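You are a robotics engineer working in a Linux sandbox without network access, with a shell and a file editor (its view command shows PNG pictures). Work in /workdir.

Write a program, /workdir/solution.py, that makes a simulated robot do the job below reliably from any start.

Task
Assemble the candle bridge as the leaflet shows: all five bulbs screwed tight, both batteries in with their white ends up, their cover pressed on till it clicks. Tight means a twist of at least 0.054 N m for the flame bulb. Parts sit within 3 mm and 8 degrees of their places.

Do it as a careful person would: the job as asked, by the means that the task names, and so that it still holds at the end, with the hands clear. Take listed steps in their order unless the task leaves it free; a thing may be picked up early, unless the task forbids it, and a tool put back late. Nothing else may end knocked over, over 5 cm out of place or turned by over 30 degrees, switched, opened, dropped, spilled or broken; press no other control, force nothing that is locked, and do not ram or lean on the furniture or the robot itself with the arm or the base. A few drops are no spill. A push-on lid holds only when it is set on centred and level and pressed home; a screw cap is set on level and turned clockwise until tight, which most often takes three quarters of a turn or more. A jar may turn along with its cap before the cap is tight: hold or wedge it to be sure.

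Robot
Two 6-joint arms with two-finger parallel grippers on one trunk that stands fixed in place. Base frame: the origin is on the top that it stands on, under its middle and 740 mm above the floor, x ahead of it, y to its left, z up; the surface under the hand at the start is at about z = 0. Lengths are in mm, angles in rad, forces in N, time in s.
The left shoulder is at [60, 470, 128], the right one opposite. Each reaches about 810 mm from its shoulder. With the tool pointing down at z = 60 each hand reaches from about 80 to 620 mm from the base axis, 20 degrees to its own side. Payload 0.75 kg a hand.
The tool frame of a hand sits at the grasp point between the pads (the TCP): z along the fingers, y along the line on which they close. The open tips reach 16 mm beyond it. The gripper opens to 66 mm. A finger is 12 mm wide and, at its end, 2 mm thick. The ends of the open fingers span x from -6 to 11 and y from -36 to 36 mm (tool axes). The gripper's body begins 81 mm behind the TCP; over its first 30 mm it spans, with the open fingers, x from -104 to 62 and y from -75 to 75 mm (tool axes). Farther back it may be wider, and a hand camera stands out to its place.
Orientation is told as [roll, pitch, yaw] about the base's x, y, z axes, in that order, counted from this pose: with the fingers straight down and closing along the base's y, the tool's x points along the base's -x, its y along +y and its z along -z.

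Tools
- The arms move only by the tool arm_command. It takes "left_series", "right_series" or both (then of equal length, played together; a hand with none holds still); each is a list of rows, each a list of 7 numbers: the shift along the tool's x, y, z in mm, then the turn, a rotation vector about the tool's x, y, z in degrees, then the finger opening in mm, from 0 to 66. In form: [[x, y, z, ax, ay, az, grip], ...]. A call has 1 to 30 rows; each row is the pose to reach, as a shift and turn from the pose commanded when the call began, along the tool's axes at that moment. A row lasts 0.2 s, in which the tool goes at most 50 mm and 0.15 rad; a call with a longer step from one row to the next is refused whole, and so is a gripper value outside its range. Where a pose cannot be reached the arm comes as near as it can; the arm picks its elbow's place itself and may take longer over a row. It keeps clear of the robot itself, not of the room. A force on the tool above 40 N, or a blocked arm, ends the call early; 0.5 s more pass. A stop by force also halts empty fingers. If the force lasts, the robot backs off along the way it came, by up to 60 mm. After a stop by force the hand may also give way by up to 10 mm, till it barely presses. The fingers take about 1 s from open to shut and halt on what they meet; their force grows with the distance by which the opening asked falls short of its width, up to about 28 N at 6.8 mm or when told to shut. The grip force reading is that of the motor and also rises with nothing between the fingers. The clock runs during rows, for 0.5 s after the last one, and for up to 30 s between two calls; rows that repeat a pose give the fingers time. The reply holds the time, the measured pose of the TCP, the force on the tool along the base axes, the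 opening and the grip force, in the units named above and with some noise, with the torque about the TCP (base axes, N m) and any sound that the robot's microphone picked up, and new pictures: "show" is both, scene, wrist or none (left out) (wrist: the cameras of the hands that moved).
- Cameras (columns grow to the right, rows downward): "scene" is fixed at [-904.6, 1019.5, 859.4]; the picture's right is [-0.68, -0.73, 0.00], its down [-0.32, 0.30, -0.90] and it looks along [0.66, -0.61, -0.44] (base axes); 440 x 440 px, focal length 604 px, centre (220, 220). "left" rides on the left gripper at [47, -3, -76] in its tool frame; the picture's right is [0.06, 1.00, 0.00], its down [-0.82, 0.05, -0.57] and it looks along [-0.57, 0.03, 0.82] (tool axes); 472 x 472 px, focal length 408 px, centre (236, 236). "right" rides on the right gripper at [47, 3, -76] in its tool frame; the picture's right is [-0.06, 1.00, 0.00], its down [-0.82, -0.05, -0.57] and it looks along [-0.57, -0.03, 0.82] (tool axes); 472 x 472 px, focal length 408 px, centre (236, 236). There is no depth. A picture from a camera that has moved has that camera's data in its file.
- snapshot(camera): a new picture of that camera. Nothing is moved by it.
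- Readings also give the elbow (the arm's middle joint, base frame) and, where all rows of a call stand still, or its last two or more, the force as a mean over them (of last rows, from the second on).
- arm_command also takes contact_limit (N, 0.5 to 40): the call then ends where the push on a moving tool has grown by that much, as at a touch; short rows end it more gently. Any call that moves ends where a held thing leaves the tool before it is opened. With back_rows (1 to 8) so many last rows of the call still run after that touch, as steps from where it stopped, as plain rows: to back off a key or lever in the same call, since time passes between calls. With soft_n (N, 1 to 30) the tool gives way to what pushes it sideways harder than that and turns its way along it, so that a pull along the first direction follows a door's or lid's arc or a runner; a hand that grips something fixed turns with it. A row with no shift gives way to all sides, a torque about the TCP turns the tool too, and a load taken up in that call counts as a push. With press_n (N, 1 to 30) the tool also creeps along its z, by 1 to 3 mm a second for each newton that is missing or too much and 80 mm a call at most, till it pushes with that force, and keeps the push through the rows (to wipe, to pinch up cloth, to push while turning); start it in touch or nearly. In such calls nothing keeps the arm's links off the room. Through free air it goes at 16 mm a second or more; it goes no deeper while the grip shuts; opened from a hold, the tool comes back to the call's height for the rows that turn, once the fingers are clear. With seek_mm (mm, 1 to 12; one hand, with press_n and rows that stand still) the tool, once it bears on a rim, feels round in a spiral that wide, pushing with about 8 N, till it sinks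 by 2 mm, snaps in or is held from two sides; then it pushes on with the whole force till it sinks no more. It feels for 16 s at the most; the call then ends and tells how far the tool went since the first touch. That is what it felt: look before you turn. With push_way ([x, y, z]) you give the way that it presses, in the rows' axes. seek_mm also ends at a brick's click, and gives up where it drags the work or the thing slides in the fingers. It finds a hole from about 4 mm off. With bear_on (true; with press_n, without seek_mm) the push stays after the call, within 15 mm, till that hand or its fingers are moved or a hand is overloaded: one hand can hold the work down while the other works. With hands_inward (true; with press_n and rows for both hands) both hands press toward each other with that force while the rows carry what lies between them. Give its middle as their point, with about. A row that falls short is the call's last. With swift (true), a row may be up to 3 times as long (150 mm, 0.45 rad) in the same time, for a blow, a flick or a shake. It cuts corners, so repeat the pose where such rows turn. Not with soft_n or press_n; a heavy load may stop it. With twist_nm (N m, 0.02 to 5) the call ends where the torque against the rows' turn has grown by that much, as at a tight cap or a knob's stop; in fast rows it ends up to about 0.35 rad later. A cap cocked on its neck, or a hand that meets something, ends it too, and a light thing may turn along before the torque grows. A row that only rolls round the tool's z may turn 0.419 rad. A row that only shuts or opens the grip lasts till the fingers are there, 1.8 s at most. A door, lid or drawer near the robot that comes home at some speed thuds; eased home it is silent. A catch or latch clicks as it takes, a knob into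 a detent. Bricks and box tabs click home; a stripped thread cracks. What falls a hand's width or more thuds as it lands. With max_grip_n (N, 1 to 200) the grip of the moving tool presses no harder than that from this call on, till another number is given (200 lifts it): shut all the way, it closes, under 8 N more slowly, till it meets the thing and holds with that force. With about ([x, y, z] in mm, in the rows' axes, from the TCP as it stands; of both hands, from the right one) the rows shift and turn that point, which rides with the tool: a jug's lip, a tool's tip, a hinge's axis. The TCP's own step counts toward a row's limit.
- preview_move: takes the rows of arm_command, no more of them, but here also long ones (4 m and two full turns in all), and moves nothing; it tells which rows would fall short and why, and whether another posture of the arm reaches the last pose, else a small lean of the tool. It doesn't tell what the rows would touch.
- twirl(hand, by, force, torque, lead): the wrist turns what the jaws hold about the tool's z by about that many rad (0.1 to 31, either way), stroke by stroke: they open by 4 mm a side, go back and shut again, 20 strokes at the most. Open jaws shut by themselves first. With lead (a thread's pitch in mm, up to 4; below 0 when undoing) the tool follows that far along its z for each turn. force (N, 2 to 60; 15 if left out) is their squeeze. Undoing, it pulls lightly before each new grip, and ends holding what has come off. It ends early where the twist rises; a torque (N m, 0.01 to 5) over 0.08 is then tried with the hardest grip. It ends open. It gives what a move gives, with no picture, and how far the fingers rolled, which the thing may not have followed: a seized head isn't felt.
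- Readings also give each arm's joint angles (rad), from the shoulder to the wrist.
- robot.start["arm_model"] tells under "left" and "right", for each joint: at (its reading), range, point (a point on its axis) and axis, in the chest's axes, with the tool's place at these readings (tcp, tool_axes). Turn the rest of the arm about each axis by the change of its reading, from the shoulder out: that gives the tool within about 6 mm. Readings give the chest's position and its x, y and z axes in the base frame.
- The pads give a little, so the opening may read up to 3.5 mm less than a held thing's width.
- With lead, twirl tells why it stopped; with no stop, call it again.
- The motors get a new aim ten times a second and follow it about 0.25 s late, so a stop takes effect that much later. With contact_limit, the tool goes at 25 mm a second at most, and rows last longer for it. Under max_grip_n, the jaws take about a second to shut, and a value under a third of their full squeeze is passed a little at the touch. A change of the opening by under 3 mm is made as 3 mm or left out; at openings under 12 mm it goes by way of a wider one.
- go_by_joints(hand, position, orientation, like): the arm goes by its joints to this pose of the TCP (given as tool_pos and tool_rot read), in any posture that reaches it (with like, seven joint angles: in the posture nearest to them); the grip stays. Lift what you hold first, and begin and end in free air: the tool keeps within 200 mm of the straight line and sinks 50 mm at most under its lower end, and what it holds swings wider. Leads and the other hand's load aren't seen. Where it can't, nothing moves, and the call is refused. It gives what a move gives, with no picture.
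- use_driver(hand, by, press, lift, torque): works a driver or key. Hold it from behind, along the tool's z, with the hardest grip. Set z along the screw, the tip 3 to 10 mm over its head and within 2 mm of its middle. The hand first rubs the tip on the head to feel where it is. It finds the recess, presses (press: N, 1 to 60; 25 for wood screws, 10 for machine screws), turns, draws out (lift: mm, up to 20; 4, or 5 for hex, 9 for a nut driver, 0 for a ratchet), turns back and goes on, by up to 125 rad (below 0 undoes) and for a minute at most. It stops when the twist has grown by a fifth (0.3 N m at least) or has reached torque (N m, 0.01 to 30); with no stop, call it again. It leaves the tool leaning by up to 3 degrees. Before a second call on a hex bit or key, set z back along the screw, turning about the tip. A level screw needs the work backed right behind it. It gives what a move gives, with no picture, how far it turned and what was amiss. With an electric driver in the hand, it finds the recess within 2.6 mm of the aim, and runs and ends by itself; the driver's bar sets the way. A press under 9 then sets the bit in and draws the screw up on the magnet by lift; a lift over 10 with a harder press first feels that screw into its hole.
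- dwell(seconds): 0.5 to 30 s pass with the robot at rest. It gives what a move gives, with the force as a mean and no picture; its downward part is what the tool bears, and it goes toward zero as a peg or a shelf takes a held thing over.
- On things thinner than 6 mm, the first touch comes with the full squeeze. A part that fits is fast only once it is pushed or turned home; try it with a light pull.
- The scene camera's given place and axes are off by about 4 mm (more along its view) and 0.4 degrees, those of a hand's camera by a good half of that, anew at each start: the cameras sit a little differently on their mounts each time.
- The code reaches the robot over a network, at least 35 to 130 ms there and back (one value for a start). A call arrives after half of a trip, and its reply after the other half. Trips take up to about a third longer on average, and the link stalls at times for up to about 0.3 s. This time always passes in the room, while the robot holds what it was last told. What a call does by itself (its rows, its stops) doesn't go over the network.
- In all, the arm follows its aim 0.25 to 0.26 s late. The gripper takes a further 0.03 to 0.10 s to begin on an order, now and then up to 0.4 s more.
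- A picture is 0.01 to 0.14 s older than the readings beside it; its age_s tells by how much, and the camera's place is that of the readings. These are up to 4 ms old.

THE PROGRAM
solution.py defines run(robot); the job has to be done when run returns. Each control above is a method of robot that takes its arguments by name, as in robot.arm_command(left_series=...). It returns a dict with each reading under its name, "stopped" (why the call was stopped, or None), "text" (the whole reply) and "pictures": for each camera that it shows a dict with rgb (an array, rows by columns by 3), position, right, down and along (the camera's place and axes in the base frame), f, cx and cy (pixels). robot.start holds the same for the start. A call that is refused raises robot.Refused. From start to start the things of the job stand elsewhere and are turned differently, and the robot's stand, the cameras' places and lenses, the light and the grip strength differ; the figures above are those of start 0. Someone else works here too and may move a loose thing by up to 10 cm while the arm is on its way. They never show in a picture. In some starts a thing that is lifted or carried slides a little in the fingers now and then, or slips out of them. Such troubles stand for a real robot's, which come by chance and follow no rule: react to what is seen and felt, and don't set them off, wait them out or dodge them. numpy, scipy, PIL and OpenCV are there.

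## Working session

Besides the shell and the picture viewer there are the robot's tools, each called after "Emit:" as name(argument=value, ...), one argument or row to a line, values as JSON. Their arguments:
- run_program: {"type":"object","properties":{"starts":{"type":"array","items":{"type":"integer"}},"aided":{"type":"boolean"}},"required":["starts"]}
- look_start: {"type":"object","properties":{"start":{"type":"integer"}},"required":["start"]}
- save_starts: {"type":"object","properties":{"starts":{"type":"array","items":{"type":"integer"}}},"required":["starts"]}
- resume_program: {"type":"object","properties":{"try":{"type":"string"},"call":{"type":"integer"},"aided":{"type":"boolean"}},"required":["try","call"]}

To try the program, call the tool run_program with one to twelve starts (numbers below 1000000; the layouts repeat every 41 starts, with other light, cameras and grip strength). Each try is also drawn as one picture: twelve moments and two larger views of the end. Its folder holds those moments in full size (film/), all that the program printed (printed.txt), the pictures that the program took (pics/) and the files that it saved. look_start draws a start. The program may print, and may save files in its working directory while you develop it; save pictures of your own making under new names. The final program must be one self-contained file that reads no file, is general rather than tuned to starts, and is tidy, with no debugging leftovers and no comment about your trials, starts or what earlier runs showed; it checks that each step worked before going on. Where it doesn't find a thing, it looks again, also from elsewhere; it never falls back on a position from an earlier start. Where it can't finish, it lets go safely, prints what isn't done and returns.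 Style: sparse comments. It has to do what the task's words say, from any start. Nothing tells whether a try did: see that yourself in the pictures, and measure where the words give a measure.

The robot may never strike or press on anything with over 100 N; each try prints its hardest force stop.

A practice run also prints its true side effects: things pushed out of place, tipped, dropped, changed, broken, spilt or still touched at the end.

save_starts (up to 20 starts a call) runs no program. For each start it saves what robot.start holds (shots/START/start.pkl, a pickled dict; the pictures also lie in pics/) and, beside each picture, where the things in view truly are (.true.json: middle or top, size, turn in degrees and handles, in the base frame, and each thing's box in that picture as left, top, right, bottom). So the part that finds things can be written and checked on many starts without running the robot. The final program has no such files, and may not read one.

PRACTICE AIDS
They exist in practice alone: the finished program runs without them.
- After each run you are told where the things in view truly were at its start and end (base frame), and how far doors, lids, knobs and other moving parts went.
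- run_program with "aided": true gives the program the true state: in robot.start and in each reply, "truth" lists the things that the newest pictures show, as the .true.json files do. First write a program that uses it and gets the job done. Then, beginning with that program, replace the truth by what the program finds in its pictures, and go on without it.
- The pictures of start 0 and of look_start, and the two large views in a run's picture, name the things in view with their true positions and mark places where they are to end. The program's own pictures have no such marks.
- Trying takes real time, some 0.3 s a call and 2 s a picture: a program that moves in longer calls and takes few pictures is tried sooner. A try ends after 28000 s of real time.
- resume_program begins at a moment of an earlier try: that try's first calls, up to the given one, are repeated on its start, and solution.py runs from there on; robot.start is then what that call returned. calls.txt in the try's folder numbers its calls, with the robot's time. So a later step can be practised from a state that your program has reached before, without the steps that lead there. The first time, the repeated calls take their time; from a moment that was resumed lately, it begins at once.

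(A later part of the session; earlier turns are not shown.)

```bash
cd /workdir && cat src/g_handle.py src/h_build.py src/x_all.py src/rec.py
```

```text
# ---------------------------------------------------------------- handling

TRIES = (0, 0), (0, 0), (1, 0), (-1, 0), (0, 1), (0, -1)


def tool_for(arm, goal, wish):
    """The tool's pose, near the wished turn, that brings the held part to its goal."""
    R = wish @ arm.hold[:3, :3]
    R = swing(R[:, 2], goal[:3, 2]) @ R
    if not arm.held.part.round:
        R = goal[:3, :3] @ rz(PI * (R[:, 0] @ goal[:3, 0] < 0))
    return pose(goal[:3, 3], R) @ inv(arm.hold)


def is_tight(twists):
    """Whether the last readings show well over the twist asked for, beyond the wrist's own friction."""
    return sum(twists[-3:]) / 3 > .135 or sum(twists[-6:]) / 6 > .11


def load_mask(picture):
    arm = picture.arm
    return picture.mask([] if arm.held is None else moved(inv(arm.mount) @ arm.hold, arm.held.part.solids), 5)


class Handler(Surveyor):
    """Picks parts up, puts them down and fixes them."""

    def check(self, picture):
        """Forget the things that this picture no longer shows, and add the new ones."""
        world = self.world
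        for thing in list(world.things):
            if picture.sees(apply(thing.pose, thing.part.points[::7]))[1].mean() > .7:
                hidden = cover_of(picture, world, thing, norm(picture.camera[:3, 3] - thing.at))
                total, count = filling(picture, thing.part.body, thing.pose, hidden)
                if count > 300 and total < .3 * count:
                    log('  gone', thing.part.name, thing.at, total / count)
                    world.lose(thing)
        known = len(world.things)
        discover(world, self.recent + [picture], fresh=[picture])
        for thing in world.things[known:]:
            log('  new', thing.part.name, thing.at, thing.pose[2, 2], thing.score)

    def refit_bridge(self, picture):
        """Update the bridge's pose from a near view."""
        world = self.world
        view = (picture, picture.camera, picture.hidden | load_mask(picture))
        flat = pose(world.bridge[:3, 3] * [1, 1, 0], rz(heading(world.bridge[:, 0])))
        shifts = [(0, 0, 0)] + [(x, y, 0) for x, y in ((7, 0), (-7, 0), (0, 7), (0, -7))]
        fit = best_fit(world.body, flat, [view], [6, 6, .5, .002, .002, .05], shifts, (16, 12, 8, 5, 3, 3), .58)
        log('    bridge %.2f' % fit.score, fit.count, difference(fit.pose, world.bridge) * [1, 1, 1, 57, 57, 57])
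        peek(fit.score < .56, 'bridge', picture, seen_from(picture.camera, world.body, fit.pose), view[2])
        if fit.score < .42 or fit.count < 60:
            world.bridge_lost = True
            raise Trouble('the bridge is not where it was')
        world.bridge = fit.pose

    def refit(self, arm):
        """Update the poses of the part in the hand and of the bridge."""
        picture = arm.picture()
        self.refit_load(picture)
        self.refit_bridge(picture)

    @staticmethod
    def refit_load(picture):
        arm = picture.arm
        if arm.width < 8:
            raise Trouble('the part has slipped out')
        shifts = [(0, 0, 0), (-1.5, 0, -1), (1.5, 0, 1), (0, 0, 4), (-4, 0, 0), (4, 0, 0), (0, 0, -4), (0, 0, 9)]
        fit = best_fit(arm.held.part.body, arm.hold, [(picture, arm.mount, picture.hidden)], [3, .7, 2, .02, .1, .02], shifts)
        log('    load %.2f' % fit.score, fit.count, difference(fit.pose, arm.hold) * [1, 1, 1, 57, 57, 57])
        peek(fit.score < .6, 'load', picture, seen_from(arm.mount, arm.held.part.body, fit.pose))
        if fit.score < .3:
            raise Trouble('the part has shifted in the hand')
        arm.hold = fit.pose

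    def pick(self, plan):
        arm, world, thing = plan.target.arm, self.world, plan.thing
        part, G = thing.part, plan.grasp.at(plan.spin)
        thing.pose = plan.start
        thing.failed[arm, plan.grasp] += 1
        self.take_turn(arm)
        arm.opening = 66.
        self.travel(arm, arm.joints_for(backed(thing.pose @ G, STANDOFF)), rest=1, show='wrist')
        picture = arm.picture()
        self.check(picture)
        fit = locate(world, part, thing.pose, [picture], thing)
        log('  pick', part.name, arm.side, thing.at, 'up %.2f' % thing.pose[2, 2], 'lean %.0f' % (plan.grasp.lean / DEG), 'cost', plan.cost, 'score', fit.score, fit.count, difference(fit.pose, thing.pose) * [1, 1, 1, 57, 57, 57])
        peek(fit.score < .6, 'pick', picture, seen_from(picture.camera, part.body, fit.pose))
        if thing not in world.things or fit.score < .4:
            world.lose(thing)
            raise Trouble('the %s is not where it was' % part.name)
        thing.pose = fit.pose
        T = thing.pose @ G
        if Site(world, arm, thing.pose, thing).rate(T, plan.opening, np.inf, 0) == np.inf:
            raise Trouble('the %s has to be taken another way' % part.name)
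        arm.opening = plan.opening
        for distance in (26, 13):
            arm.move(backed(T, distance), 2.5 + distance / 4)
        for distance in (6, 0, 0, 0):
            error = arm.nudge(backed(T, distance), (0, 0, TIP))
            if not distance and error[2] < 1.2:
                break
        log('    at', error * [1, 1, 1, 57, 57, 57])
        arm.grip(0, SQUEEZE[part])
        arm.hold = inv(arm.tool) @ thing.pose
        arm.hold[1, 3] = 0
        log('    grip', arm.width, arm.reply[arm.side + '_finger_force'])
        if abs(arm.width + 1.2 - plan.grasp.width) > 3:
            world.lose(thing)
            raise Trouble('the %s was missed' % part.name)
        arm.held, arm.grasp, arm.heard = thing, plan.grasp, ''
        world.things.remove(thing)
        arm.move(raised(arm.tool, 25), 5, 0, 0)

    def release(self, arm, rise=35):
        arm.relax()
        arm.grip(min(arm.width + 7.5, 66))
        arm.held = None
        if rise:
            arm.move(raised(arm.tool, rise), 6, show='wrist')

    def lay_down(self, site):
        arm, thing = site.arm, site.arm.held
        wish = (site.pose @ arm.grasp.at(site.best(arm.grasp)[1]))[:3, :3]
        log('  lay down', site.pose[:3, 3], site.pose[:3, 2])
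        self.travel(arm, arm.joints_for(raised(tool_for(arm, site.pose, wish), 25)), rest=1, show='wrist')
        with contextlib.suppress(Trouble):
            self.refit_load(arm.picture())
        T = tool_for(arm, site.pose, wish)
        arm.move(raised(T, 9), 4)
        arm.nudge(raised(T, -2.5), arm.hold[:3, 3], learn=0)
        self.world.things.append(Thing(thing.part, site.pose))
        self.release(arm)

    def insert(self, arm, slot):
        """Bring the held part down into its slot. Gives the tool's pose at which it sits."""
        world, tip = self.world, (0, 0, -slot.part.half)
        spin = Site(world, arm, world.bridge @ slot.pose, None, slot.entry + 10).best(arm.grasp)[1]
        if spin is None:
            raise Trouble('the hand cannot get at the place')
        wish = world.bridge @ slot.pose @ arm.grasp.at(spin)
        if slot.part is BULB and not arm.grasp.lean:
            start = plan_strokes(world, arm, slot)[0]
            wish = wish if start is None else start

        def over(height):
            return raised(tool_for(arm, world.bridge @ slot.pose, wish[:3, :3]), height)

        high = next((h for h in (42, 34, 26) if strain(arm, over(slot.entry + h)) < strain(arm, over(slot.entry)) + 1), 20)
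        self.travel(arm, arm.joints_for(over(slot.entry + high)), rest=1, show='wrist')
        self.refit(arm)
        for aside in TRIES:
            arm.move(over(slot.entry + 16), 5, .7, show='wrist')
            self.refit(arm)
            T = shifted(over(0), np.r_[aside, 0])
            for height in (10, 5):
                error = arm.nudge(raised(T, slot.entry + height), apply(arm.hold, tip))
                log('    down', height, error * [1, 1, 1, 57, 57, 57])
            for depth in (4.5, 8):
                error = arm.nudge(raised(T, slot.entry - depth), apply(arm.hold, tip), learn=0)
                log('    down', -depth, error * [1, 1, 1, 57, 57, 57], arm.force)
                if depth - error[2] > (2.4 if slot.part is BULB else 4):
                    if slot.part is not BULB or self.start_thread(arm, slot):
                        return T
                    break
            log('    STALLED')
            arm.move(raised(arm.tool, 28), 5, 0)
        raise Trouble('the %s does not go in' % slot.part.name)

    def lower(self, arm, slot, T):
        """Follow the part down to its seat."""
        for height in (slot.entry / 2, -3):
            arm.move(raised(T, height), 4, 0)
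            log('    down', height, difference(arm.tool, raised(T, height)) * [1, 1, 1, 57, 57, 57], arm.force)
        if arm.tool[2, 3] - T[2, 3] > slot.entry - 10:
            raise Trouble('the %s is stuck' % slot.part.name)

    def press(self, arm):
        """Push harder and harder till the cover clicks."""
        q = arm.q
        for force in range(12, 57, 4):
            if 'snap' in arm.heard or not arm.send([arm.pushing(q, force)] * 3):
                break
            log('    press', force, arm.tool[2, 3], arm.force)
        if 'snap' not in arm.heard:
            raise Trouble('the cover did not click')

    def start_thread(self, arm, slot):
        """Tells whether the held bulb is in its socket; if the hand is upright, it gives the bulb its first turn."""
        if not arm.grasp.lean and norm(arm.hold[:2, 3]) < 1.6 and arm.hold[2, 2] < -np.cos(2.5 * DEG):
            arm.send([arm.pushing(arm.q, 2)])
            arm.roll(min(plan_strokes(self.world, arm, slot)[1], 3.2))
        self.refit(arm)
        T = inv(self.world.bridge @ slot.pose) @ arm.tool @ arm.hold
        log('    thread', T[:3, 3], T[:2, 2] / DEG)
        return T[2, 3] < 6.6 and norm(apply(T, (0, 0, -BULB.half))[:2]) < 2

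    def screw(self, arm, slot):
        """Turn the bulb stroke by stroke till the fingers slip on it under a twist well above the one asked for."""
        world, twists = self.world, []
        if plan_strokes(world, arm, slot)[2] == np.inf:
            arm = min(self.arms, key=lambda other: plan_strokes(world, other, slot)[2])
        self.take_turn(arm)
        for _ in range(14):
            T, length, _ = plan_strokes(world, arm, slot)
            if T is None:
                raise Trouble('no hand can turn the bulb')
            arm.opening = BULB_OPENING
            if norm(difference(arm.tool, T)[:2]) > 5 or arm.tool[2, 2] > -.997:
                self.travel(arm, arm.joints_for(raised(T, 38)), rest=1, show='wrist')
                self.refit_bridge(arm.picture())
                arm.move(raised(plan_strokes(world, arm, slot)[0], 10), 5)
            arm.roll(arm.chain.sign * (arm.joints_for(T)[5] - arm.q[5]), show='wrist')
            self.refit_bridge(arm.picture())
            T = pose(apply(world.bridge, slot.pose[:3, 3]) + UP * 6.5, T[:3, :3])
            for _ in range(4):
                error = difference(arm.tool, T)
                if norm(error[:2]) < 1 and abs(error[2]) < 2.5:
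                    break
                arm.nudge(T, (0, 0, 5))
            arm.grip(0, SQUEEZE[BULB])
            if abs(arm.width - 17.4) > 2:
                raise Trouble('the bulb was missed')
            arm.send([arm.pushing(arm.q, 1.5)])
            twists, z0 = [0.], difference(arm.tool, T)
            while length > .1 and not is_tight(twists):
                turn = min(length, 1.4 if twists[-1] < .085 else .2)
                arm.roll(turn)
                twists.append(arm.twist)
                length -= turn
            log('    stroke', z0[:3], difference(arm.tool, T)[:3], np.array(twists[1:]), length, arm.width)
            arm.grip(BULB_OPENING)
            if is_tight(twists):
                arm.move(raised(arm.tool, 38), 6, show='wrist')
                return arm
        raise Trouble('the bulb does not get tight')

    def height_of(self, slot, picture):
        """How far above its seat the slot's part is seen to be, or None if it is not seen there."""
        world, part, camera = self.world, slot.part, picture.camera
        T = world.bridge @ slot.pose
        solids = seen_from(camera, world.body, world.bridge)
        names = np.array(['any'] + [name for _, name in solids])[picture.paint(solids)[0]]
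        covered = picture.mask(moved(inv(camera) @ T, part.solids)) & ~np.isin(names, ['hole'] + [name for _, name in part.solids])
        hidden = picture.hidden | (cv2.dilate(np.uint8(covered), np.ones((5, 5), np.uint8)) > 0)
        fit = best_fit(part.body, T, [(picture, camera, hidden)], [.6, .6, 6, .02, .02, .02], [UP * z for z in (0, 5, 12)], enough=.7)
        total, count = filling(picture, part.body, fit.pose, hidden)
        log('    seen', part.name, '%.2f' % fit.score, fit.count, count, '%.2f' % (total / max(count, 1)), difference(fit.pose, T) * [1, 1, 1, 57, 57, 57])
        return fit.pose[2, 3] - T[2, 3] if fit.score > .3 and total > .3 * count else None

    def haul(self):
        """Move the bridge to where both hands reach all of it."""
        world = self.world
        arm, G, path, goal = plan_haul(world, self.arms)
        log('haul', arm.side, world.bridge[:2, 3], heading(world.bridge[:, 0]) / DEG, '->', goal[:2, 3], heading(goal[:, 0]) / DEG, 'height', path[-1][2, 3], awkwardness(world.bridge), awkwardness(goal))
        self.take_turn(arm)
        arm.opening = 66.
        before = world.bridge
        self.travel(arm, arm.joints_for(raised(before @ G, 85)), rest=1, show='wrist')
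        self.refit_bridge(arm.picture())
        if norm(difference(world.bridge, before) * [1, 1, 1, 0, 0, 150]) > 8:
            raise Trouble('the bridge has been moved')
        arm.move(raised(world.bridge @ G, 28), 8, show='wrist')
        self.refit_bridge(arm.picture())
        T = world.bridge @ G
        arm.move(raised(T, 12), 5)
        arm.move(T, 4)
        arm.grip(0, 200)
        log('    grip', arm.width)
        if abs(arm.width - 51.5) > 3:
            raise Trouble('the bridge was missed')
        G, world.bridge_lost = inv(world.bridge) @ arm.tool, True
        joints = [arm.joints_for(P @ G) for P in path]
        if not arm.follow([q for q in joints if q is not None], 0):
            raise Trouble(arm.reply['stopped'])
        log('    carried', difference(arm.tool, path[-1] @ G), arm.width)
        arm.move(raised(goal @ G, -1), 3, 0)
        arm.grip(66)
        world.bridge, world.bridge_lost = goal, False
        arm.move(raised(arm.tool, 88), 10, show='wrist')
        self.refit_bridge(arm.picture())


# ----------------------------------------------------------------- the job

class Builder(Handler):
    """Works through the leaflet and copes with what goes wrong."""

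    def survey(self):
        pictures = self.calibrate()
        for arm in self.arms[::-1]:
            pictures += self.sweep(arm)
        self.find_furniture(pictures)
        discover(self.world, pictures)
        for thing in self.world.things:
            log('thing', thing.part.name, thing.at, 'up %.2f' % thing.pose[2, 2], thing.score)

    def nearest_arm(self, place):
        return self.arms[int(place[1] < 0)]

    def scan(self, place, distance=310, yaw=0., tilt=.3):
        with contextlib.suppress(Trouble):
            picture = self.look(self.nearest_arm(place), (place[0], place[1], 10), distance, yaw, tilt, margin=30)
            self.check(picture)
            self.recent = self.recent[-3:] + [picture]

    def follow_leads(self):
        """Look round the places where parts went missing."""
        world = self.world
        while world.leads:
            part, place = world.leads.pop()
            log('lead', part.name, place)
            self.recent = []
            for yaw, distance in ((0, 310), (1.2, 340), (-1.2, 340), (.4, 420)):
                if world.missing(part):
                    self.scan(place, distance, yaw)
        self.recent = []

    def search(self, part):
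        """Look over the whole table till one more part of this kind is known."""
        missing, yaw = self.world.missing(part), (.7, -.7, 0, 1.4, -1.4)[self.searches % 5]
        self.searches += 1
        log('search', part.name, yaw)
        sides = (1, -1) if part in (COLLAR, SLEEVE) else (-1, 1)
        for side, (x, y) in itertools.product(sides, SWEEP + ((40, 260), (110, 40), (280, 30), (430, 40), (600, 300))):
            if self.world.missing(part) >= missing:
                self.scan((x, side * y), 310, yaw * side, .2)
        self.recent = []

    def find_bridge(self):
        world = self.world
        for yaw, arm in itertools.product((0, 1, -1), self.arms[::-1]):
            picture = self.look(arm, apply(world.bridge, (0, 0, 50)), 360, yaw, .15, margin=40)
            seen = self.sight_bridge(picture)
            if seen is not None:
                T = picture.camera @ seen
                world.bridge, world.bridge_lost = pose(T[:3, 3] * [1, 1, 0], rz(heading(T[:, 0]))), False
                log('bridge found', T[:3, 3], heading(T[:, 0]) / DEG)
                return
        raise Trouble('the bridge was not found')

    def withdraw(self, arm):
        """Take the hand up into free air; what it still holds is put down in a free place."""
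        world = self.world
        if arm.held is not None and abs(arm.width + 1.2 - arm.grasp.width) > 5:
            world.leads.append((arm.held.part, arm.tool[:3, 3]))
            arm.held = None
        if arm.held is None and arm.opening < arm.width:
            arm.relax()
            arm.grip(min(arm.width + 10, 66))
        for rise in (90, 60, 40, 20):
            if arm.tool[2, 3] < 200 and arm.line(arm.tool, raised(arm.tool, rise)):
                arm.move(raised(arm.tool, rise), 8)
                break
        if arm.held is not None:
            for sites in resting_sites(world, arm.held, arm):
                site = min(sites, key=lambda s: s.best(arm.grasp)[0])
                if site.best(arm.grasp)[0] < np.inf:
                    return self.lay_down(site)
            raise Trouble('there is no place to put the part down')

    def tidy_up(self):
        """Bring the hands and the knowledge of the table back in order."""
        for arm in self.arms:
            self.withdraw(arm)
        if self.world.bridge_lost:
            self.find_bridge()
        self.follow_leads()

    def choose(self, slot):
        """A plan that fills the slot, or else one that prepares for it."""
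        world = self.world
        targets = [Site(world, arm, world.bridge @ slot.pose, None, slot.entry + 10) for arm in self.arms]
        things, best = [thing for thing in world.things if thing.part is slot.part], None
        for thing in things:
            best = plan_transfer(thing, sources(world, thing, self.arms, thing.pose), targets, best.cost if best else np.inf) or best
        if best:
            return best, True
        for thing in things:
            plan = plan_staging(world, thing, self.arms, targets)
            if plan:
                return plan, False
        if not things or world.missing(slot.part):
            self.search(slot.part)
        else:
            world.lose(things[0])
        raise Trouble('no %s can be taken' % slot.part.name)

    def fit(self, slot):
        """Take one step toward filling the slot; tells whether it is done."""
        world, part, arm = self.world, slot.part, self.arms[1]
        if slot not in world.seated:
            plan, direct = self.choose(slot)
            arm = plan.target.arm
            self.pick(plan)
            if not direct:
                self.lay_down(plan.target)
                return False
            T = self.insert(arm, slot)
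            if part is not BULB:
                self.lower(arm, slot, T)
            if part is COVER:
                self.press(arm)
            world.seated[slot] = slot.pose
            self.release(arm, 35 * (part is not BULB or arm.grasp.lean != 0))
        if part is BULB:
            arm = self.screw(arm, slot)
        picture = arm.picture()
        self.refit_bridge(picture)
        self.height_of(slot, picture)
        return True

    def persist(self, step, tries):
        """Repeat a step till it tells that it is done, putting things in order after each mishap."""
        trouble = None
        for _ in range(tries):
            try:
                if trouble:
                    self.tidy_up()
                trouble = None
                if step() is not False:
                    return
            except Trouble as error:
                log('TROUBLE', error, _tb.extract_tb(error.__traceback__)[-1].name)
                trouble = error
        raise trouble or Trouble('no headway')

    def assemble(self):
        world = self.world
        if world.bridge is None:
            self.survey()
            checkpoint(self, self.robot)
        if awkwardness(world.bridge) > 2 and not world.seated:
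            with contextlib.suppress(Trouble):
                self.persist(self.haul, 4)
        for slot in SLOTS:
            if slot not in world.seated:
                checkpoint(self, self.robot)
                log('SLOT', SLOTS.index(slot), slot.part.name)
                self.persist(lambda: self.fit(slot), 12)
        for arm in self.arms:
            self.park(arm)
def run(robot): session(robot, job)
def job(robot):
    s = Builder(robot)
    if STATE: restore(s, robot)
    s.assemble()


import pickle as _pickle, time as _time, traceback as _tb
class Recorder:
    def __init__(s, robot):
        s._r = robot; s.start = robot.start; s.Refused = robot.Refused; s.log = [('start', {}, robot.start)]; s.states = {}; s.first = 0
    def __getattr__(s, name):
        def call(**kw):
            try: o = getattr(s._r, name)(**kw)
            except s.Refused as e:
                s.log.append((name, kw, str(e))); raise
            s.log.append((name, kw, o)); return o
        return call
    def save(s):
        _pickle.dump(s.log, open('log.pkl', 'wb')); _pickle.dump(s.states, open('states.pkl', 'wb'))
np.set_printoptions(precision=2, suppress=True, linewidth=170)
def log(*a):
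    with open('dbg.txt', 'a') as f:
        print(*[round(float(x), 2) if isinstance(x, (float, np.floating)) else x for x in a], file=f)
def session(robot, fn):
    robot = Recorder(robot); t = _time.time()
    try: fn(robot)
    except Exception: log(_tb.format_exc()); print(_tb.format_exc().splitlines()[-1])
    finally: robot.save(); log('real', _time.time() - t, 'cpu', _time.process_time())
def checkpoint(s, robot):
    w = s.world; n = len(robot.log) - 1 + robot.first
    st = dict(arms=[(a.errors, a.command, a.opening, a.held and PARTS.index(a.held.part), a.hold) for a in s.arms], bridge=w.bridge, boards=w.boards, leaflet=w.leaflet,
              things=[(PARTS.index(t.part), t.pose) for t in w.things], seated={SLOTS.index(k): T for k, T in w.seated.items()}, call=n)
    robot.states[n] = st; log('CHECKPOINT', n)
def restore(s, robot):
    import base64
    st = _pickle.loads(base64.b64decode(STATE)); w = s.world; robot.first = st['call']
    for a, (e, c, o, held, hold) in zip(s.arms, st['arms']):
        a.tune(e); a.calibrated = True; a.ways = np.ones(6); a.command, a.opening, a.hold = c, o, hold
        a.held = None if held is None else Thing(PARTS[held], pose())
    w.bridge = st['bridge']; w.furnish(st['boards'], st['leaflet'])
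    w.things = [Thing(PARTS[k], T) for k, T in st['things']]; w.seated = {SLOTS[k]: T for k, T in st['seated'].items()}
_peeks = []
def peek(cond, name, p, solids, hidden=None):
    if not cond or len(_peeks) > 60: return
    im = p.rgb[:, :, ::-1].astype(np.uint8).copy()
    X, u, n, own, other = p.contour(solids, p.hidden if hidden is None else hidden, 3)
    if len(u):
        sh, cl = p.edges(u, n, own, other, 2.5)
        for a, e, c in zip(u, sh, cl): cv2.circle(im, tuple(np.int32(a * 16)), 10, (0, 255, 0) if abs(e) < .8 and c > .15 else (255, 0, 255), -1, 16, 4)
    _peeks.append(name); f = 'peek_%02d_%s.png' % (len(_peeks), name); cv2.imwrite(f, im); log('      peek', f)
```

```bash
cd /workdir && cat rep.py sub.py montage.py && ls runs | tail -20 && ls runs/025_start1 | head -60 && python3 rep.py 025 | cut -c1-200 | head -120
```

```text
"""Condensed report of runs: python3 rep.py 025 [-v]"""
import sys,glob,re,pickle,numpy as np
for d in sorted(glob.glob('runs/%s_*'%sys.argv[1]),key=lambda s:int(s.split('start')[1])):
    L=open(d+'/dbg.txt').read().splitlines()
    slots=[l for l in L if l.startswith('SLOT')]
    print('==',d,'slots',len(slots),L[-1],'things',sum(l.startswith('thing') for l in L))
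    slot=''
    for i,l in enumerate(L):
        if l.startswith('SLOT'): slot=l[5:]
        bad=re.match(r'TROUBLE|STOP|HEARD (?!snap$)|\s+STALLED|\s+gone|\s+new|\s+lay|search|bridge found|Traceback|\w*Error|\w*Trouble|Refused|NOTE',l)
        m=re.match(r'\s+seen \w+ (\S+) \S+ \S+ (\S+) \[([^\]]*)\]',l)
        if m and (float(m[1])<.4 or float(m[2])<.35 or abs(float(m[3].split()[2]))>2.5): bad=True
        m=re.match(r'\s+(at|down 5|down -3) \[([^\]]*)\]',l)
        if m:
            v=np.array(m[2].split(),float)
            if np.hypot(*v[:2])>(3 if m[1]=='down -3' else 2) or abs(v[2])>(8 if m[1]=='down -3' else 4) or abs(v[3:]).max()>2.5: bad=True
        m=re.match(r'\s+load (\S+) \S+ \[([^\]]*)\]',l)
        if m:
            v=np.array(m[2].split(),float)
            if float(m[1])<.5 or abs(v[:3]).max()>2.5 or abs(v[3:]).max()>4: bad=True
        m=re.match(r'\s+bridge (\S+) \S+ \[([^\]]*)\]',l)
        if m and (float(m[1])<.48 or abs(np.array(m[2].split(),float)).max()>6): bad=True
        if bad: print('  %d [%s] %s'%(i+1,slot,re.sub(r' +',' ',l.strip())[:150]))
def sub(f,*pairs):
    f='/workdir/src/'+f; s=open(f).read()
    for a,b in zip(pairs[::2],pairs[1::2]):
        assert a in s,(f,a); s=s.replace(a,b)
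    open(f,'w').write(s)
def cut(f,a,b,new):
    f='/workdir/src/'+f; s=open(f).read(); i=s.index(a); j=s.index(b,i+1) if b else len(s)
    open(f,'w').write(s[:i]+new+s[j:])
import sys, cv2, numpy as np
def montage(paths,out,cols=4,scale=1.0,labels=None):
    ims=[]
    for i,p in enumerate(paths):
        im=cv2.imread(p) if isinstance(p,str) else p.copy()
        im=cv2.resize(im,None,fx=scale,fy=scale,interpolation=cv2.INTER_CUBIC if scale>1 else cv2.INTER_AREA)
        if labels: cv2.putText(im,str(labels[i]),(4,16),0,0.55,(0,255,255),2)
        ims.append(im)
    h=max(i.shape[0] for i in ims); w=max(i.shape[1] for i in ims)
    rows=(len(ims)+cols-1)//cols
    M=np.zeros((rows*h,cols*w,3),np.uint8)
    for k,im in enumerate(ims):
        M[k//cols*h:k//cols*h+im.shape[0],k%cols*w:k%cols*w+im.shape[1]]=im
    cv2.imwrite(out,M)
if __name__=='__main__':
    import os
    montage(sys.argv[4:],sys.argv[1],int(sys.argv[2]),float(sys.argv[3]),[os.path.basename(p)[:-4] for p in sys.argv[4:]])
014_start4
014_start6
014_start7
014_start9
015_start4
016_start4
017_start4
018_start4
019_start4
020_start4
021_start4
022_start4
023_start4
024_start4
025_start1
025_start13
025_start20
025_start6
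025_start7
025_start9
calls.txt
dbg.txt
film
film.png
log.pkl
peek_01_load.png
peek_02_load.png
peek_03_load.png
pics
printed.txt
solution.py
states.pkl
== runs/025_start1 slots 18 real 992.73 cpu 125.17 things 18
  62 [2 cover] TROUBLE no cover can be taken choose
  64 [2 cover] new cover [ 321.95 -463.96 15.17] 0.02 0.97
  65 [2 cover] TROUBLE no cover can be taken choose
  67 [2 cover] new cover [ 321.97 -464.09 15.65] -0.0 0.94
  71 [2 cover] lay down [ 435. -500. 14.2] [0. 0. 1.]
  104 [3 collar] STALLED
  189 [8 sleeve] TROUBLE the bridge is not where it was refit_bridge
  190 [8 sleeve] lay down [435. 490. 24.] [0. 0. 1.]
  192 [8 sleeve] bridge found [238.16 -29.7 -0.13] -165.17
  198 [8 sleeve] TROUBLE the bridge is not where it was refit_bridge
  199 [8 sleeve] lay down [195. 130. 24.] [0. 0. 1.]
  201 [8 sleeve] bridge found [238.42 -29.66 -0.23] -165.23
  207 [8 sleeve] TROUBLE the bridge is not where it was refit_bridge
  208 [8 sleeve] lay down [435. 490. 24.] [0. 0. 1.]
  210 [8 sleeve] bridge found [238.38 -29.46 -0.06] -165.21
  216 [8 sleeve] TROUBLE the bridge is not where it was refit_bridge
  217 [8 sleeve] lay down [435. 490. 24.] [0. 0. 1.]
  219 [8 sleeve] bridge found [238.62 -29.49 -0.12] -165.21
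== runs/025_start6 slots 18 real 882.04 cpu 102.24 things 18
  74 [2 cover] down -3 [ 0.17 2.07 8.22 0.82 -0.15 0.04] [-1. 0.3 14.7]
  128 [5 collar] load 0.65 213 [-3.11 0.42 4.64 -0.82 0.01 -0.34]
  144 [6 collar] load 0.69 217 [ 0.5 -0.12 0.01 2.02 7.36 0.69]
  146 [6 collar] load 0.69 208 [-2.37 0.42 3.71 -1.14 -1.35 -0.07]
  209 [10 sleeve] at [ 2.45 -0.63 1.93 -0.27 0.03 -0.05]
  211 [10 sleeve] load 0.91 186 [ 0.49 0.12 2.7 0.19 -0.65 0.26]
  216 [10 sleeve] down 5 [ 0.26 -0.71 5.08 0.06 0.53 -0.02]
== runs/025_start7 slots 18 real 888.95 cpu 109.94 things 18
  45 [1 battery] new sleeve [ 291.82 -342.31 19.21] 0.02 0.48
  86 [2 cover] STOP right stopped in row 3 (right hand): the force on the tool passed its limit at 40 N (the readings are from after the stop); the commanded pose is
  87 [2 cover] TROUBLE the cover did not click press
  88 [2 cover] lay down [ 435. -500. 14.2] [0. 0. 1.]
  89 [2 cover] load 0.92 172 [-0.59 -0.33 -4.46 -4.09 -3.88 -0.7 ]
  161 [6 collar] load 0.72 201 [-0.06 0.01 1.4 -0.51 4.08 -0.12]
  321 [15 bulb] gone sleeve [ 291.82 -342.31 19.21] 0.01
== runs/025_start9 slots 18 real 853.03 cpu 107.16 things 18
  74 [2 cover] down -3 [-0.07 2.18 8.09 1.17 -0.24 0.12] [ 1.7 5.3 13.8]
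  119 [5 collar] TROUBLE no free way for the arm plan_route
  120 [5 collar] TROUBLE no free way for the arm plan_route
  124 [5 collar] load 0.73 202 [ 0.41 0.01 1.21 -0.43 5.68 -0.18]
  126 [5 collar] load 0.76 195 [-2.57 0.25 3.31 -0.07 0.09 0.09]
== runs/025_start13 slots 3 real 605.92 cpu 113.39 things 18
  22 [] TROUBLE out of reach travel
  24 [] TROUBLE out of reach travel
  26 [] TROUBLE out of reach travel
  28 [] TROUBLE out of reach travel
  39 [0 battery] down 5 [ 1.01 1.87 4.1 0.8 -0.57 -0. ]
  42 [0 battery] STALLED
  57 [1 battery] lay down [ 150. -110. 7.] [0.24 0.97 0. ]
  100 [2 cover] TROUBLE the cover did not click press
  101 [2 cover] STOP right stopped in row 14 (right hand): the held thing left the tool; the commanded pose is now the measured one [4.8 8.7 3.2]
  102 [2 cover] TROUBLE stopped in row 14 (right hand): the held thing left the tool; the commanded pose is now the measured one move
  104 [2 cover] new sleeve [304.74 -98.91 11.04] -0.01 0.98
  105 [2 cover] search cover 0.7
  106 [2 cover] new sleeve [306.9 -61.27 10.96] 0.0 0.52
  107 [2 cover] TROUBLE no cover can be taken choose
  108 [2 cover] search cover -0.7
  109 [2 cover] TROUBLE no cover can be taken choose
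  110 [2 cover] search cover 0
  111 [2 cover] TROUBLE no cover can be taken choose
  112 [2 cover] search cover 1.4
  113 [2 cover] TROUBLE no cover can be taken choose
  114 [2 cover] search cover -1.4
  115 [2 cover] gone sleeve [322.06 316.4 31.74] 0.3
  116 [2 cover] TROUBLE no cover can be taken choose
  118 [2 cover] search cover 0.7
  119 [2 cover] new sleeve [321.18 317.36 32.14] 1.0 0.99
  120 [2 cover] TROUBLE no cover can be taken choose
  121 [2 cover] search cover -0.7
  122 [2 cover] new cover [ 307.82 -165.9 15.03] -0.11 0.48
  123 [2 cover] TROUBLE no cover can be taken choose
  124 [2 cover] gone cover [ 307.82 -165.9 15.03] 0.12
  127 [2 cover] TROUBLE the cover is not where it was pick
  129 [2 cover] search cover 0
  130 [2 cover] TROUBLE no cover can be taken choose
  131 [2 cover] search cover 1.4
  132 [2 cover] gone sleeve [304.74 -98.91 11.04] 0.26
  133 [2 cover] gone sleeve [306.9 -61.27 10.96] 0.04
  134 [2 cover] new sleeve [307.29 -98.93 11.25] 0.0 0.53
  135 [2 cover] TROUBLE no cover can be taken choose
  136 [2 cover] Traceback (most recent call last):
== runs/025_start20 slots 18 real 1160.69 cpu 144.6 things 18
  48 [1 battery] lay down [ 435. -500. 7.] [0.76 0.65 0. ]
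  54 [1 battery] TROUBLE no free way for the arm plan_route
  55 [1 battery] lay down [ 435. -500. 25.] [0. 0. 1.]
  99 [3 collar] gone collar [177.7 193.65 6.49] 0.0
  102 [3 collar] TROUBLE the collar is not where it was pick
  104 [3 collar] new collar [184.49 268.39 5.9 ] 1.0 0.85
  125 [4 collar] load 0.78 323 [ 1.5 0.02 -2.74 -0.18 -0.29 -0.13]
  142 [5 collar] load 0.72 207 [-0.01 -0.13 0.59 1.09 6.47 0.28]
  144 [5 collar] load 0.74 198 [-2.56 0.34 3.51 -0.29 -1.06 -0.05]
  156 [6 collar] at [-1.6 -1.91 -1.29 -0.22 0.23 0.08]
  192 [8 sleeve] TROUBLE the bridge is not where it was refit_bridge
  193 [8 sleeve] lay down [435. 490. 24.] [0. 0. 1.]
  195 [8 sleeve] bridge found [240.99 -27.35 -0.01] -166.61
  201 [8 sleeve] TROUBLE the bridge is not where it was refit_bridge
  202 [8 sleeve] lay down [195. 145. 24.] [0. 0. 1.]
  204 [8 sleeve] bridge found [240.27 -27.56 -0.57] -166.58
  210 [8 sleeve] TROUBLE the bridge is not where it was refit_bridge
  211 [8 sleeve] lay down [435. 490. 24.] [0. 0. 1.]
  213 [8 sleeve] bridge found [240.75 -27.27 -0.05] -166.64
  219 [8 sleeve] TROUBLE the bridge is not where it was refit_bridge
  220 [8 sleeve] lay down [435. 490. 24.] [0. 0. 1.]
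  222 [8 sleeve] bridge found [240.7 -27.3 -0.25] -166.58
  228 [8 sleeve] TROUBLE the bridge is not where it was refit_bridge
  229 [8 sleeve] lay down [435. 490. 24.] [0. 0. 1.]
  231 [8 sleeve] bridge found [240.47 -27.26 -0.21] -166.55
  237 [8 sleeve] TROUBLE the bridge is not where it was refit_bridge
  238 [8 sleeve] lay down [435. 490. 24.] [0. 0. 1.]
  240 [8 sleeve] bridge found [240.72 -27.76 -0.18] -166.58
  246 [8 sleeve] TROUBLE the bridge is not where it was refit_bridge
  247 [8 sleeve] lay down [435. 490. 24.] [0. 0. 1.]
  249 [8 sleeve] bridge found [240.34 -27.29 -0.47] -166.55
  255 [8 sleeve] TROUBLE the bridge is not where it was refit_bridge
  256 [8 sleeve] lay down [435. 490. 24.] [0. 0. 1.]
  258 [8 sleeve] bridge found [240.51 -27.41 -0.26] -166.58
  264 [8 sleeve] TROUBLE the bridge is not where it was refit_bridge
  265 [8 sleeve] lay down [435. 490. 24.] [0. 0. 1.]
  267 [8 sleeve] bridge found [240.91 -27.27 -0.26] -166.58
  389 [14 bulb] bridge 0.47 660 [ 0.02 0.63 -1.64 -0.33 0.02 -0.26]
```

```bash
cd /workdir && sed -n 180,235p runs/025_start1/dbg.txt | cut -c1-170; ls runs/025_start1/pics | wc -l;  ls runs/025_start20/ runs/025_start13
```

```text
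    bridge 0.66 834 [-0.44 -0.3   0.19 -0.07  0.11 -0.11]
    seen collar 0.87 121 8267 0.77 [ 0.35 -0.46  0.45 -0.14 -0.1  -0.23]
CHECKPOINT 213
SLOT 8 sleeve
  pick sleeve left [419.5  273.57  32.24] up 1.00 lean -20 cost 3.49 score 0.97 171 [-0.36  0.81 -0.54 -0.01 -0.16 -1.1 ]
    at [-0.6  -0.7  -1.46 -0.21 -0.37  0.33]
    grip 21.1 11.8
    load 0.93 182 [ 0.11  0.09  0.33 -0.85  0.04  0.11]
    bridge 0.83 42 [-0.01  2.49 -0.4  -0.2  -0.11 -0.55]
TROUBLE the bridge is not where it was refit_bridge
  lay down [435. 490.  24.] [0. 0. 1.]
    load 0.96 183 [ 0.18 -0.04 -0.07  0.12  0.07 -0.05]
bridge found [238.16 -29.7   -0.13] -165.17
  pick sleeve left [415.08 230.47  31.53] up 1.00 lean -20 cost 3.03 score 0.94 170 [-1.53  0.56  0.08  0.29  0.15  1.74]
    at [-0.88  0.09 -0.52 -0.08  0.25 -0.12]
    grip 20.9 12.1
    load 0.92 183 [-1.46  0.06  0.66 -0.03 -0.21 -0.02]
    bridge 0.84 27 [-0.1   0.47 -0.04  0.    0.01  0.17]
TROUBLE the bridge is not where it was refit_bridge
  lay down [195. 130.  24.] [0. 0. 1.]
    load 0.98 183 [ 0.29 -0.04 -0.05  0.02  0.07  0.02]
bridge found [238.42 -29.66  -0.23] -165.23
  pick sleeve left [435. 490.  24.] up 1.00 lean -20 cost 3.33 score 0.97 169 [ 0.97  0.36 -0.61  0.12  0.24  0.92]
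    at [ 0.04  1.    0.63 -0.03 -0.53 -0.14]
    grip 21.1 11.7
    load 0.93 185 [ 0.18  0.11  0.33 -0.19  0.06  0.  ]
    bridge 0.75 54 [-0.25  0.64 -0.08 -0.02 -0.03  0.22]
TROUBLE the bridge is not where it was refit_bridge
  lay down [435. 490.  24.] [0. 0. 1.]
    load 0.97 187 [ 0.23 -0.07 -0.15  0.18  0.05  0.08]
bridge found [238.38 -29.46  -0.06] -165.21
  pick sleeve left [435. 490.  24.] up 1.00 lean -20 cost 3.33 score 0.99 171 [ 0.71 -0.83 -0.48  0.13  0.29  0.2 ]
    at [ 0.23 -1.02  0.48  0.1  -0.54 -0.16]
    grip 21.1 11.8
    load 0.94 181 [ 0.03  0.11  0.57 -0.19 -0.02 -0.08]
    bridge 0.79 54 [ 0.09  1.28 -0.08 -0.03 -0.04 -0.26]
TROUBLE the bridge is not where it was refit_bridge
  lay down [435. 490.  24.] [0. 0. 1.]
    load 0.96 182 [ 0.22 -0.06 -0.12  0.14  0.01  0.16]
bridge found [238.62 -29.49  -0.12] -165.21
  pick sleeve left [435. 490.  24.] up 1.00 lean -20 cost 3.33 score 0.99 166 [-1.71  0.77 -0.61  0.09  0.28 -2.25]
    at [-1.18  0.92 -0.3   0.1  -0.01  0.27]
    grip 21.1 12.0
    load 0.94 188 [ 0.19  0.09  0.47 -0.22  0.1  -0.07]
    bridge 0.82 73 [-0.44  0.56 -0.15 -0.01 -0.05  0.21]
    load 0.94 187 [ 0.02 -0.01 -0.03 -0.05 -0.   -0.24]
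    bridge 0.85 171 [ 0.23 -0.33 -0.12 -0.01  0.01  0.  ]
    down 10 [ 0.74  0.27  1.78  0.59  0.17 -0.01]
    down 5 [ 0.61 -0.64  2.25  0.35  0.14 -0.04]
    down -4.5 [-0.34  0.5  -0.74  0.39  0.23 -0.01] [  6.1 -10.4   4.6]
    down 24.6 [-0.63 -0.54 -2.63  0.33  0.29 -0.14] [ 2.1 -4.3  6.8]
    down -3 [ 0.73 -1.07  1.24 -0.13 -0.    0.09] [ 3.9 -8.5 13.4]
    bridge 0.70 392 [-0.12  0.03 -0.4   0.11 -0.01 -0.13]
    seen sleeve 0.95 118 9172 0.45 [ 0.24 -0.43 -0.04  0.37  0.31 -0.02]
CHECKPOINT 303
SLOT 9 sleeve
314
runs/025_start13:
calls.txt
dbg.txt
film
film.png
log.pkl
peek_01_pick.png
pics
printed.txt
solution.py
states.pkl

runs/025_start20/:
calls.txt
dbg.txt
film
film.png
log.pkl
peek_01_pick.png
peek_02_pick.png
peek_03_pick.png
peek_04_load.png
peek_05_bridge.png
peek_06_bridge.png
peek_07_bridge.png
peek_08_bridge.png
pics
printed.txt
solution.py
states.pkl
```

View /workdir/runs/025_start1/film.png

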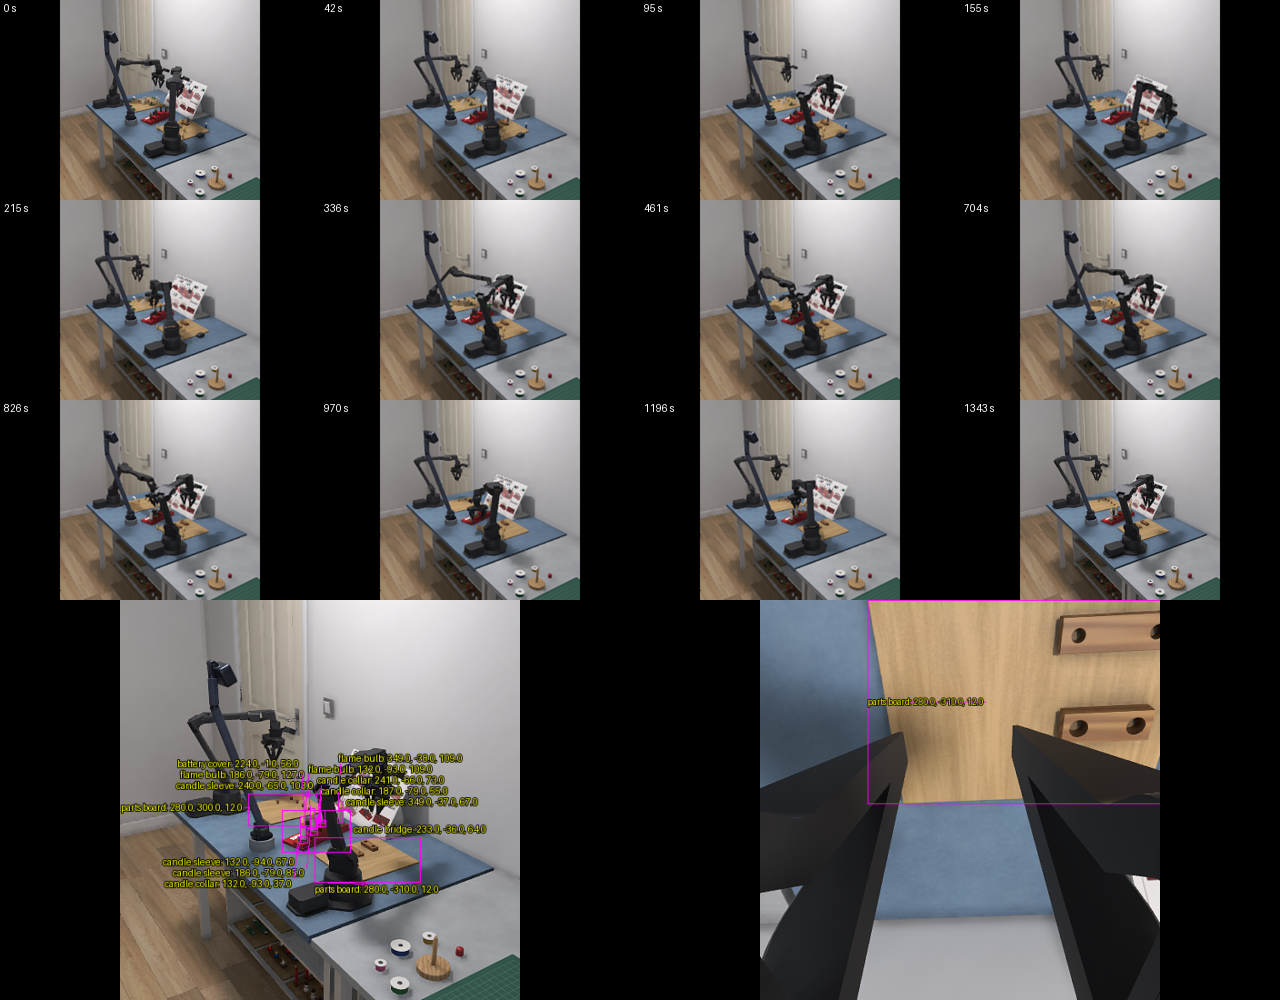

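```bash
cd /workdir && sed -n 19,103p runs/025_start13/dbg.txt | cut -c1-170; tail -30 runs/025_start13/printed.txt; grep -n -A14 "down -3" runs/025_start7/dbg.txt | sed -n 28,75p | cut -c1-150
```

```text
thing collar [537.36 316.82   6.11] up 0.94 0.6
CHECKPOINT 31
haul right [369.58 -16.68] -85.59 -> [237.24 -26.02] -165.0 height 6.0 44.71 2.13
TROUBLE out of reach travel
haul right [369.58 -16.68] -85.59 -> [237.24 -26.02] -165.0 height 6.0 44.71 2.13
TROUBLE out of reach travel
haul right [369.58 -16.68] -85.59 -> [237.24 -26.02] -165.0 height 6.0 44.71 2.13
TROUBLE out of reach travel
haul right [369.58 -16.68] -85.59 -> [237.24 -26.02] -165.0 height 6.0 44.71 2.13
TROUBLE out of reach travel
CHECKPOINT 32
SLOT 0 battery
  pick battery right [ 484.2  -321.98   35.29] up 1.00 lean 0 cost 3.1 score 0.94 76 [ 0.71  0.95 -1.44  0.2   0.08 -0.69]
    at [-0.09  0.5   0.1   0.36  0.02 -0.26]
    grip 13.2 20.1
    load 0.85 71 [ 0.74 -0.27 -0.29  0.45 -0.02 -0.08]
    bridge 0.86 476 [-0.05 -0.14  0.26 -0.04 -0.22 -0.21]
    load 0.94 72 [ 0.3   0.12 -0.78 -0.11 -0.1  -0.05]
    bridge 0.75 490 [ 0.17  0.09  0.3  -0.01 -0.07  0.02]
    down 10 [-1.49 -2.23  2.65 -0.14  0.05  0.  ]
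    down 5 [ 1.01  1.87  4.1   0.8  -0.57 -0.  ]
    down -4.5 [ 1.66  1.97  5.23  1.46 -0.82 -0.08] [11.7 21.6 12.6]
    down -8 [ 3.05  3.29  8.22  1.82 -1.14  0.14] [ 1.5  0.7 14.7]
    STALLED
    load 0.93 76 [ 0.7  -0.06 -0.68  0.26  2.96 -0.14]
    bridge 0.81 473 [-0.25 -0.13  0.06  0.01 -0.01 -0.03]
    down 10 [ 1.04 -0.47 -0.02 -1.49  0.71  0.21]
    down 5 [-0.96 -0.61 -0.13 -0.83  0.66 -0.16]
    down -4.5 [ 0.44 -0.59 -0.96 -0.56  0.17 -0.06] [13.9 26.3  2. ]
    down 16.0 [ 0.47  0.33  2.77 -0.13 -0.05 -0.1 ] [11.4 19.8  3.3]
    down -3 [ 0.47  0.21  1.95 -0.14 -0.04 -0.1 ] [ 7.2 12.7 15. ]
    bridge 0.81 566 [-0.34  0.1  -0.04  0.1   0.29  0.22]
    seen battery 0.96 49 2835 0.86 [-0.29  0.02  0.16  0.1  -0.11 -0.02]
CHECKPOINT 55
SLOT 1 battery
  pick battery right [ 564.42 -382.71    7.02] up -0.01 lean -90 cost 6.26 score 0.88 138 [-0.69  0.88  1.4   0.17 -0.46 -1.25]
    at [-0.23 -0.09 -0.32  0.05 -0.28  0.26]
    grip 12.9 19.4
  lay down [ 150. -110.    7.] [0.24 0.97 0.  ]
    load 0.89 124 [ 0.7   0.03 -0.33 -0.45  2.31 -0.04]
  pick battery left [ 150. -110.    7.] up 0.00 lean 52 cost 8.23 score 0.91 94 [-1.34  0.38  1.4   0.44 -0.02  0.26]
    at [ 0.02 -0.2   0.56 -0.53 -0.05  0.3 ]
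    grip 13.1 19.3
    load 0.97 64 [-0.67  0.   -0.06  0.01 -0.58  0.06]
    bridge 0.93 590 [-0.65 -1.46  0.5  -0.15  0.06  0.1 ]
    load 0.97 64 [ 0.04 -0.   -0.05 -0.04  0.03  0.  ]
    bridge 0.91 428 [-0.12 -0.19  0.06  0.   -0.01 -0.03]
    down 10 [ 0.79  0.31  0.32  0.04 -0.38 -0.04]
    down 5 [ 0.01  0.3  -0.34 -0.2  -0.21  0.13]
    down -4.5 [-0.13 -0.32 -0.24 -0.14 -0.15 -0.07] [ 0.7 -5.2  5.4]
    down 16.0 [-0.32  0.09  0.72 -0.18 -0.23 -0.22] [ 0.1 -5.8  5.5]
    down -3 [-0.19  0.33  1.53  0.13 -0.1  -0.05] [-3.1  9.4  4.8]
    bridge 0.83 434 [ 0.11 -0.07  0.06 -0.1  -0.14 -0.12]
    seen battery 0.99 38 2009 0.94 [-0.17  0.32 -0.97 -0.02 -0.05  0.01]
CHECKPOINT 86
SLOT 2 cover
  pick cover right [ 359.58 -433.04   23.88] up 1.00 lean 0 cost 3.18 score 0.87 162 [ 0.8   0.64 -0.76  2.91 -1.37  0.15]
    at [ 0.16 -0.52  0.12 -0.07 -0.55 -0.21]
    grip 54.2 25.9
    load 0.86 174 [ 0.12 -0.06 -0.36 -0.08 -1.07 -0.2 ]
    bridge 0.78 526 [ 0.8   2.2  -0.75  0.32  0.04  0.09]
    load 0.83 174 [ 0.06 -0.03 -0.09 -0.19 -0.04 -0.07]
    bridge 0.87 689 [ 0.16 -0.23  0.13 -0.01  0.03 -0.02]
    down 10 [ 0.31 -0.98 -1.25 -0.03 -0.31 -0.29]
    down 5 [-0.8  -0.2  -0.13  0.13  0.16 -0.32]
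    down -4.5 [ 0.53 -0.44  0.65  0.01 -0.11  0.02] [3.5 6.  6.9]
    down -8 [ 0.37 -0.44  0.86 -0.1  -0.05  0.02] [4.  5.8 6.2]
    down 13.5 [ 0.4  -0.47  0.45 -0.05 -0.09  0.01] [4.4 5.4 7.4]
    down -3 [ 2.74  0.97  7.32  0.41 -0.57 -0.17] [11.4 15.2 17.4]
    press 12 70.55 [ 2.   2.6 10.1]
    press 16 70.01 [-1.7 -3.1 12.5]
    press 20 69.22 [10.1 16.1 20. ]
    press 24 68.72 [ 8.1 14.1 19.2]
    press 28 68.51 [ 3.7  5.4 18.8]
    press 32 66.26 [ 4.4  8.3 20.1]
    press 36 65.85 [11.7 19.8 27.8]
    press 40 63.89 [ 8.1 10.7 23. ]
    press 44 59.58 [10.9 17.2 22.6]
    press 48 48.87 [ 4.3  9.5 12.5]
    press 52 44.62 [10.6 21.7 15.1]
    press 56 39.75 [ 1.6  8.  12. ]
TROUBLE the cover did not click press
STOP right stopped in row 14 (right hand): the held thing left the tool; the commanded pose is now the measured one [4.8 8.7 3.2]
TROUBLE stopped in row 14 (right hand): the held thing left the tool; the commanded pose is now the measured one move
lead cover [331.96 -19.51 127.09]
<run_path>.Trouble: no cover can be taken
69-    bridge 0.93 699 [-0.07 -0.   -0.14 -0.02  0.03 -0.05]
70-    down 10 [-0.71  0.85  0.25  0.05  0.01  0.12]
71-    down 5 [ 0.51 -0.43 -0.55 -0.19 -0.4  -0.23]
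72-    down -4.5 [ 0.28 -0.89  0.66  0.13 -0.55  0.1 ] [1.3 1.2 5.6]
--
75:    down -3 [ 1.11  0.14  7.45  0.74 -0.32 -0.07] [ 3.8  3.8 18.8]
76-    press 12 70.27 [ 3.8  6.2 13.9]
77-    press 16 69.91 [ 7.9 11.4 16.8]
78-    press 20 69.72 [ 5.7  9.5 17.9]
79-    press 24 69.48 [ 3.7  6.7 17.4]
80-    press 28 68.6 [ 3.3  3.3 17.3]
81-    press 32 68.38 [ 6.5  9.3 21.1]
82-    press 36 67.63 [ 7.7  8.6 22.4]
83-    press 40 66.19 [ 6.1  8.8 20.9]
84-    press 44 65.64 [ 7.6 10.7 21.7]
85-    press 48 65.64 [ 5.3  6.2 24.2]
86-STOP right stopped in row 3 (right hand): the force on the tool passed its limit at 40 N (the readings are from after the stop); the commanded pose
87-TROUBLE the cover did not click press
88-  lay down [ 435.  -500.    14.2] [0. 0. 1.]
89-    load 0.92 172 [-0.59 -0.33 -4.46 -4.09 -3.88 -0.7 ]
--
101:    down -3 [ 0.3   0.02  4.77  0.37 -0.08  0.2 ] [ 1.4  0.7 15.4]
102-HEARD snap
103-    press 12 66.42 [ 3.7  5.7 14. ]
104-    bridge 0.91 873 [-0.16  0.33  0.46 -0.03 -0.05 -0.03]
105-    seen cover 0.71 186 23029 0.97 [ 0.03 -0.04  0.21 -0.19 -0.22  0.06]
106-CHECKPOINT 127
107-SLOT 3 collar
108-  pick collar left [402.72 184.51  14.47] up 1.00 lean -10 cost 5.98 score 0.7 236 [ 0.51 -0.06 -0.56 -0.01  2.75  3.35]
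109-    at [ 0.22 -0.6   0.52 -0.23 -0.06 -0.09]
110-    grip 37.7 18.2
111-    load 0.79 300 [ 0.52  0.03 -0.96 -0.6  -2.88  0.24]
112-    bridge 0.78 299 [ 1.28 -0.64 -0.69  0.06 -0.34 -0.03]
113-    load 0.81 298 [-0.03 -0.02  0.04  0.06 -0.12  0.13]
114-    bridge 0.82 288 [-0.17  0.14  0.47  0.08  0.1   0.07]
115-    down 10 [-0.25 -0.33  0.61 -0.29  0.17  0.21]
--
119:    down -3 [-1.02 -0.51  4.2   0.09 -0.04  0.08] [ 0.5 -8.3 11.1]
120-    bridge 0.63 779 [-0.04  0.03  0.42 -0.11 -0.01  0.07]
121-    seen collar 0.57 187 9416 0.86 [-0.27 -0.3   0.5   1.78  1.53 -0.07]
122-CHECKPOINT 145
123-SLOT 4 collar
124-  pick collar left [218.62 255.97  10.78] up 0.96 lean 30 cost 7.69 score 0.91 167 [ 0.47 -0.26  0.57 -0.48 -1.24  1.2 ]
125-    at [-0.42 -1.14 -0.09 -0.27 -0.21  0.08]
126-    grip 38.1 18.1
127-    load 0.97 206 [ 0.22  0.03 -0.35  0.29  0.01 -0.17]
128-    bridge 0.89 353 [-1.11  0.5  -0.03 -0.    0.29 -0.09]
129-    load 0.97 206 [-0.01 -0.02  0.01  0.27 -0.1  -0.06]
```

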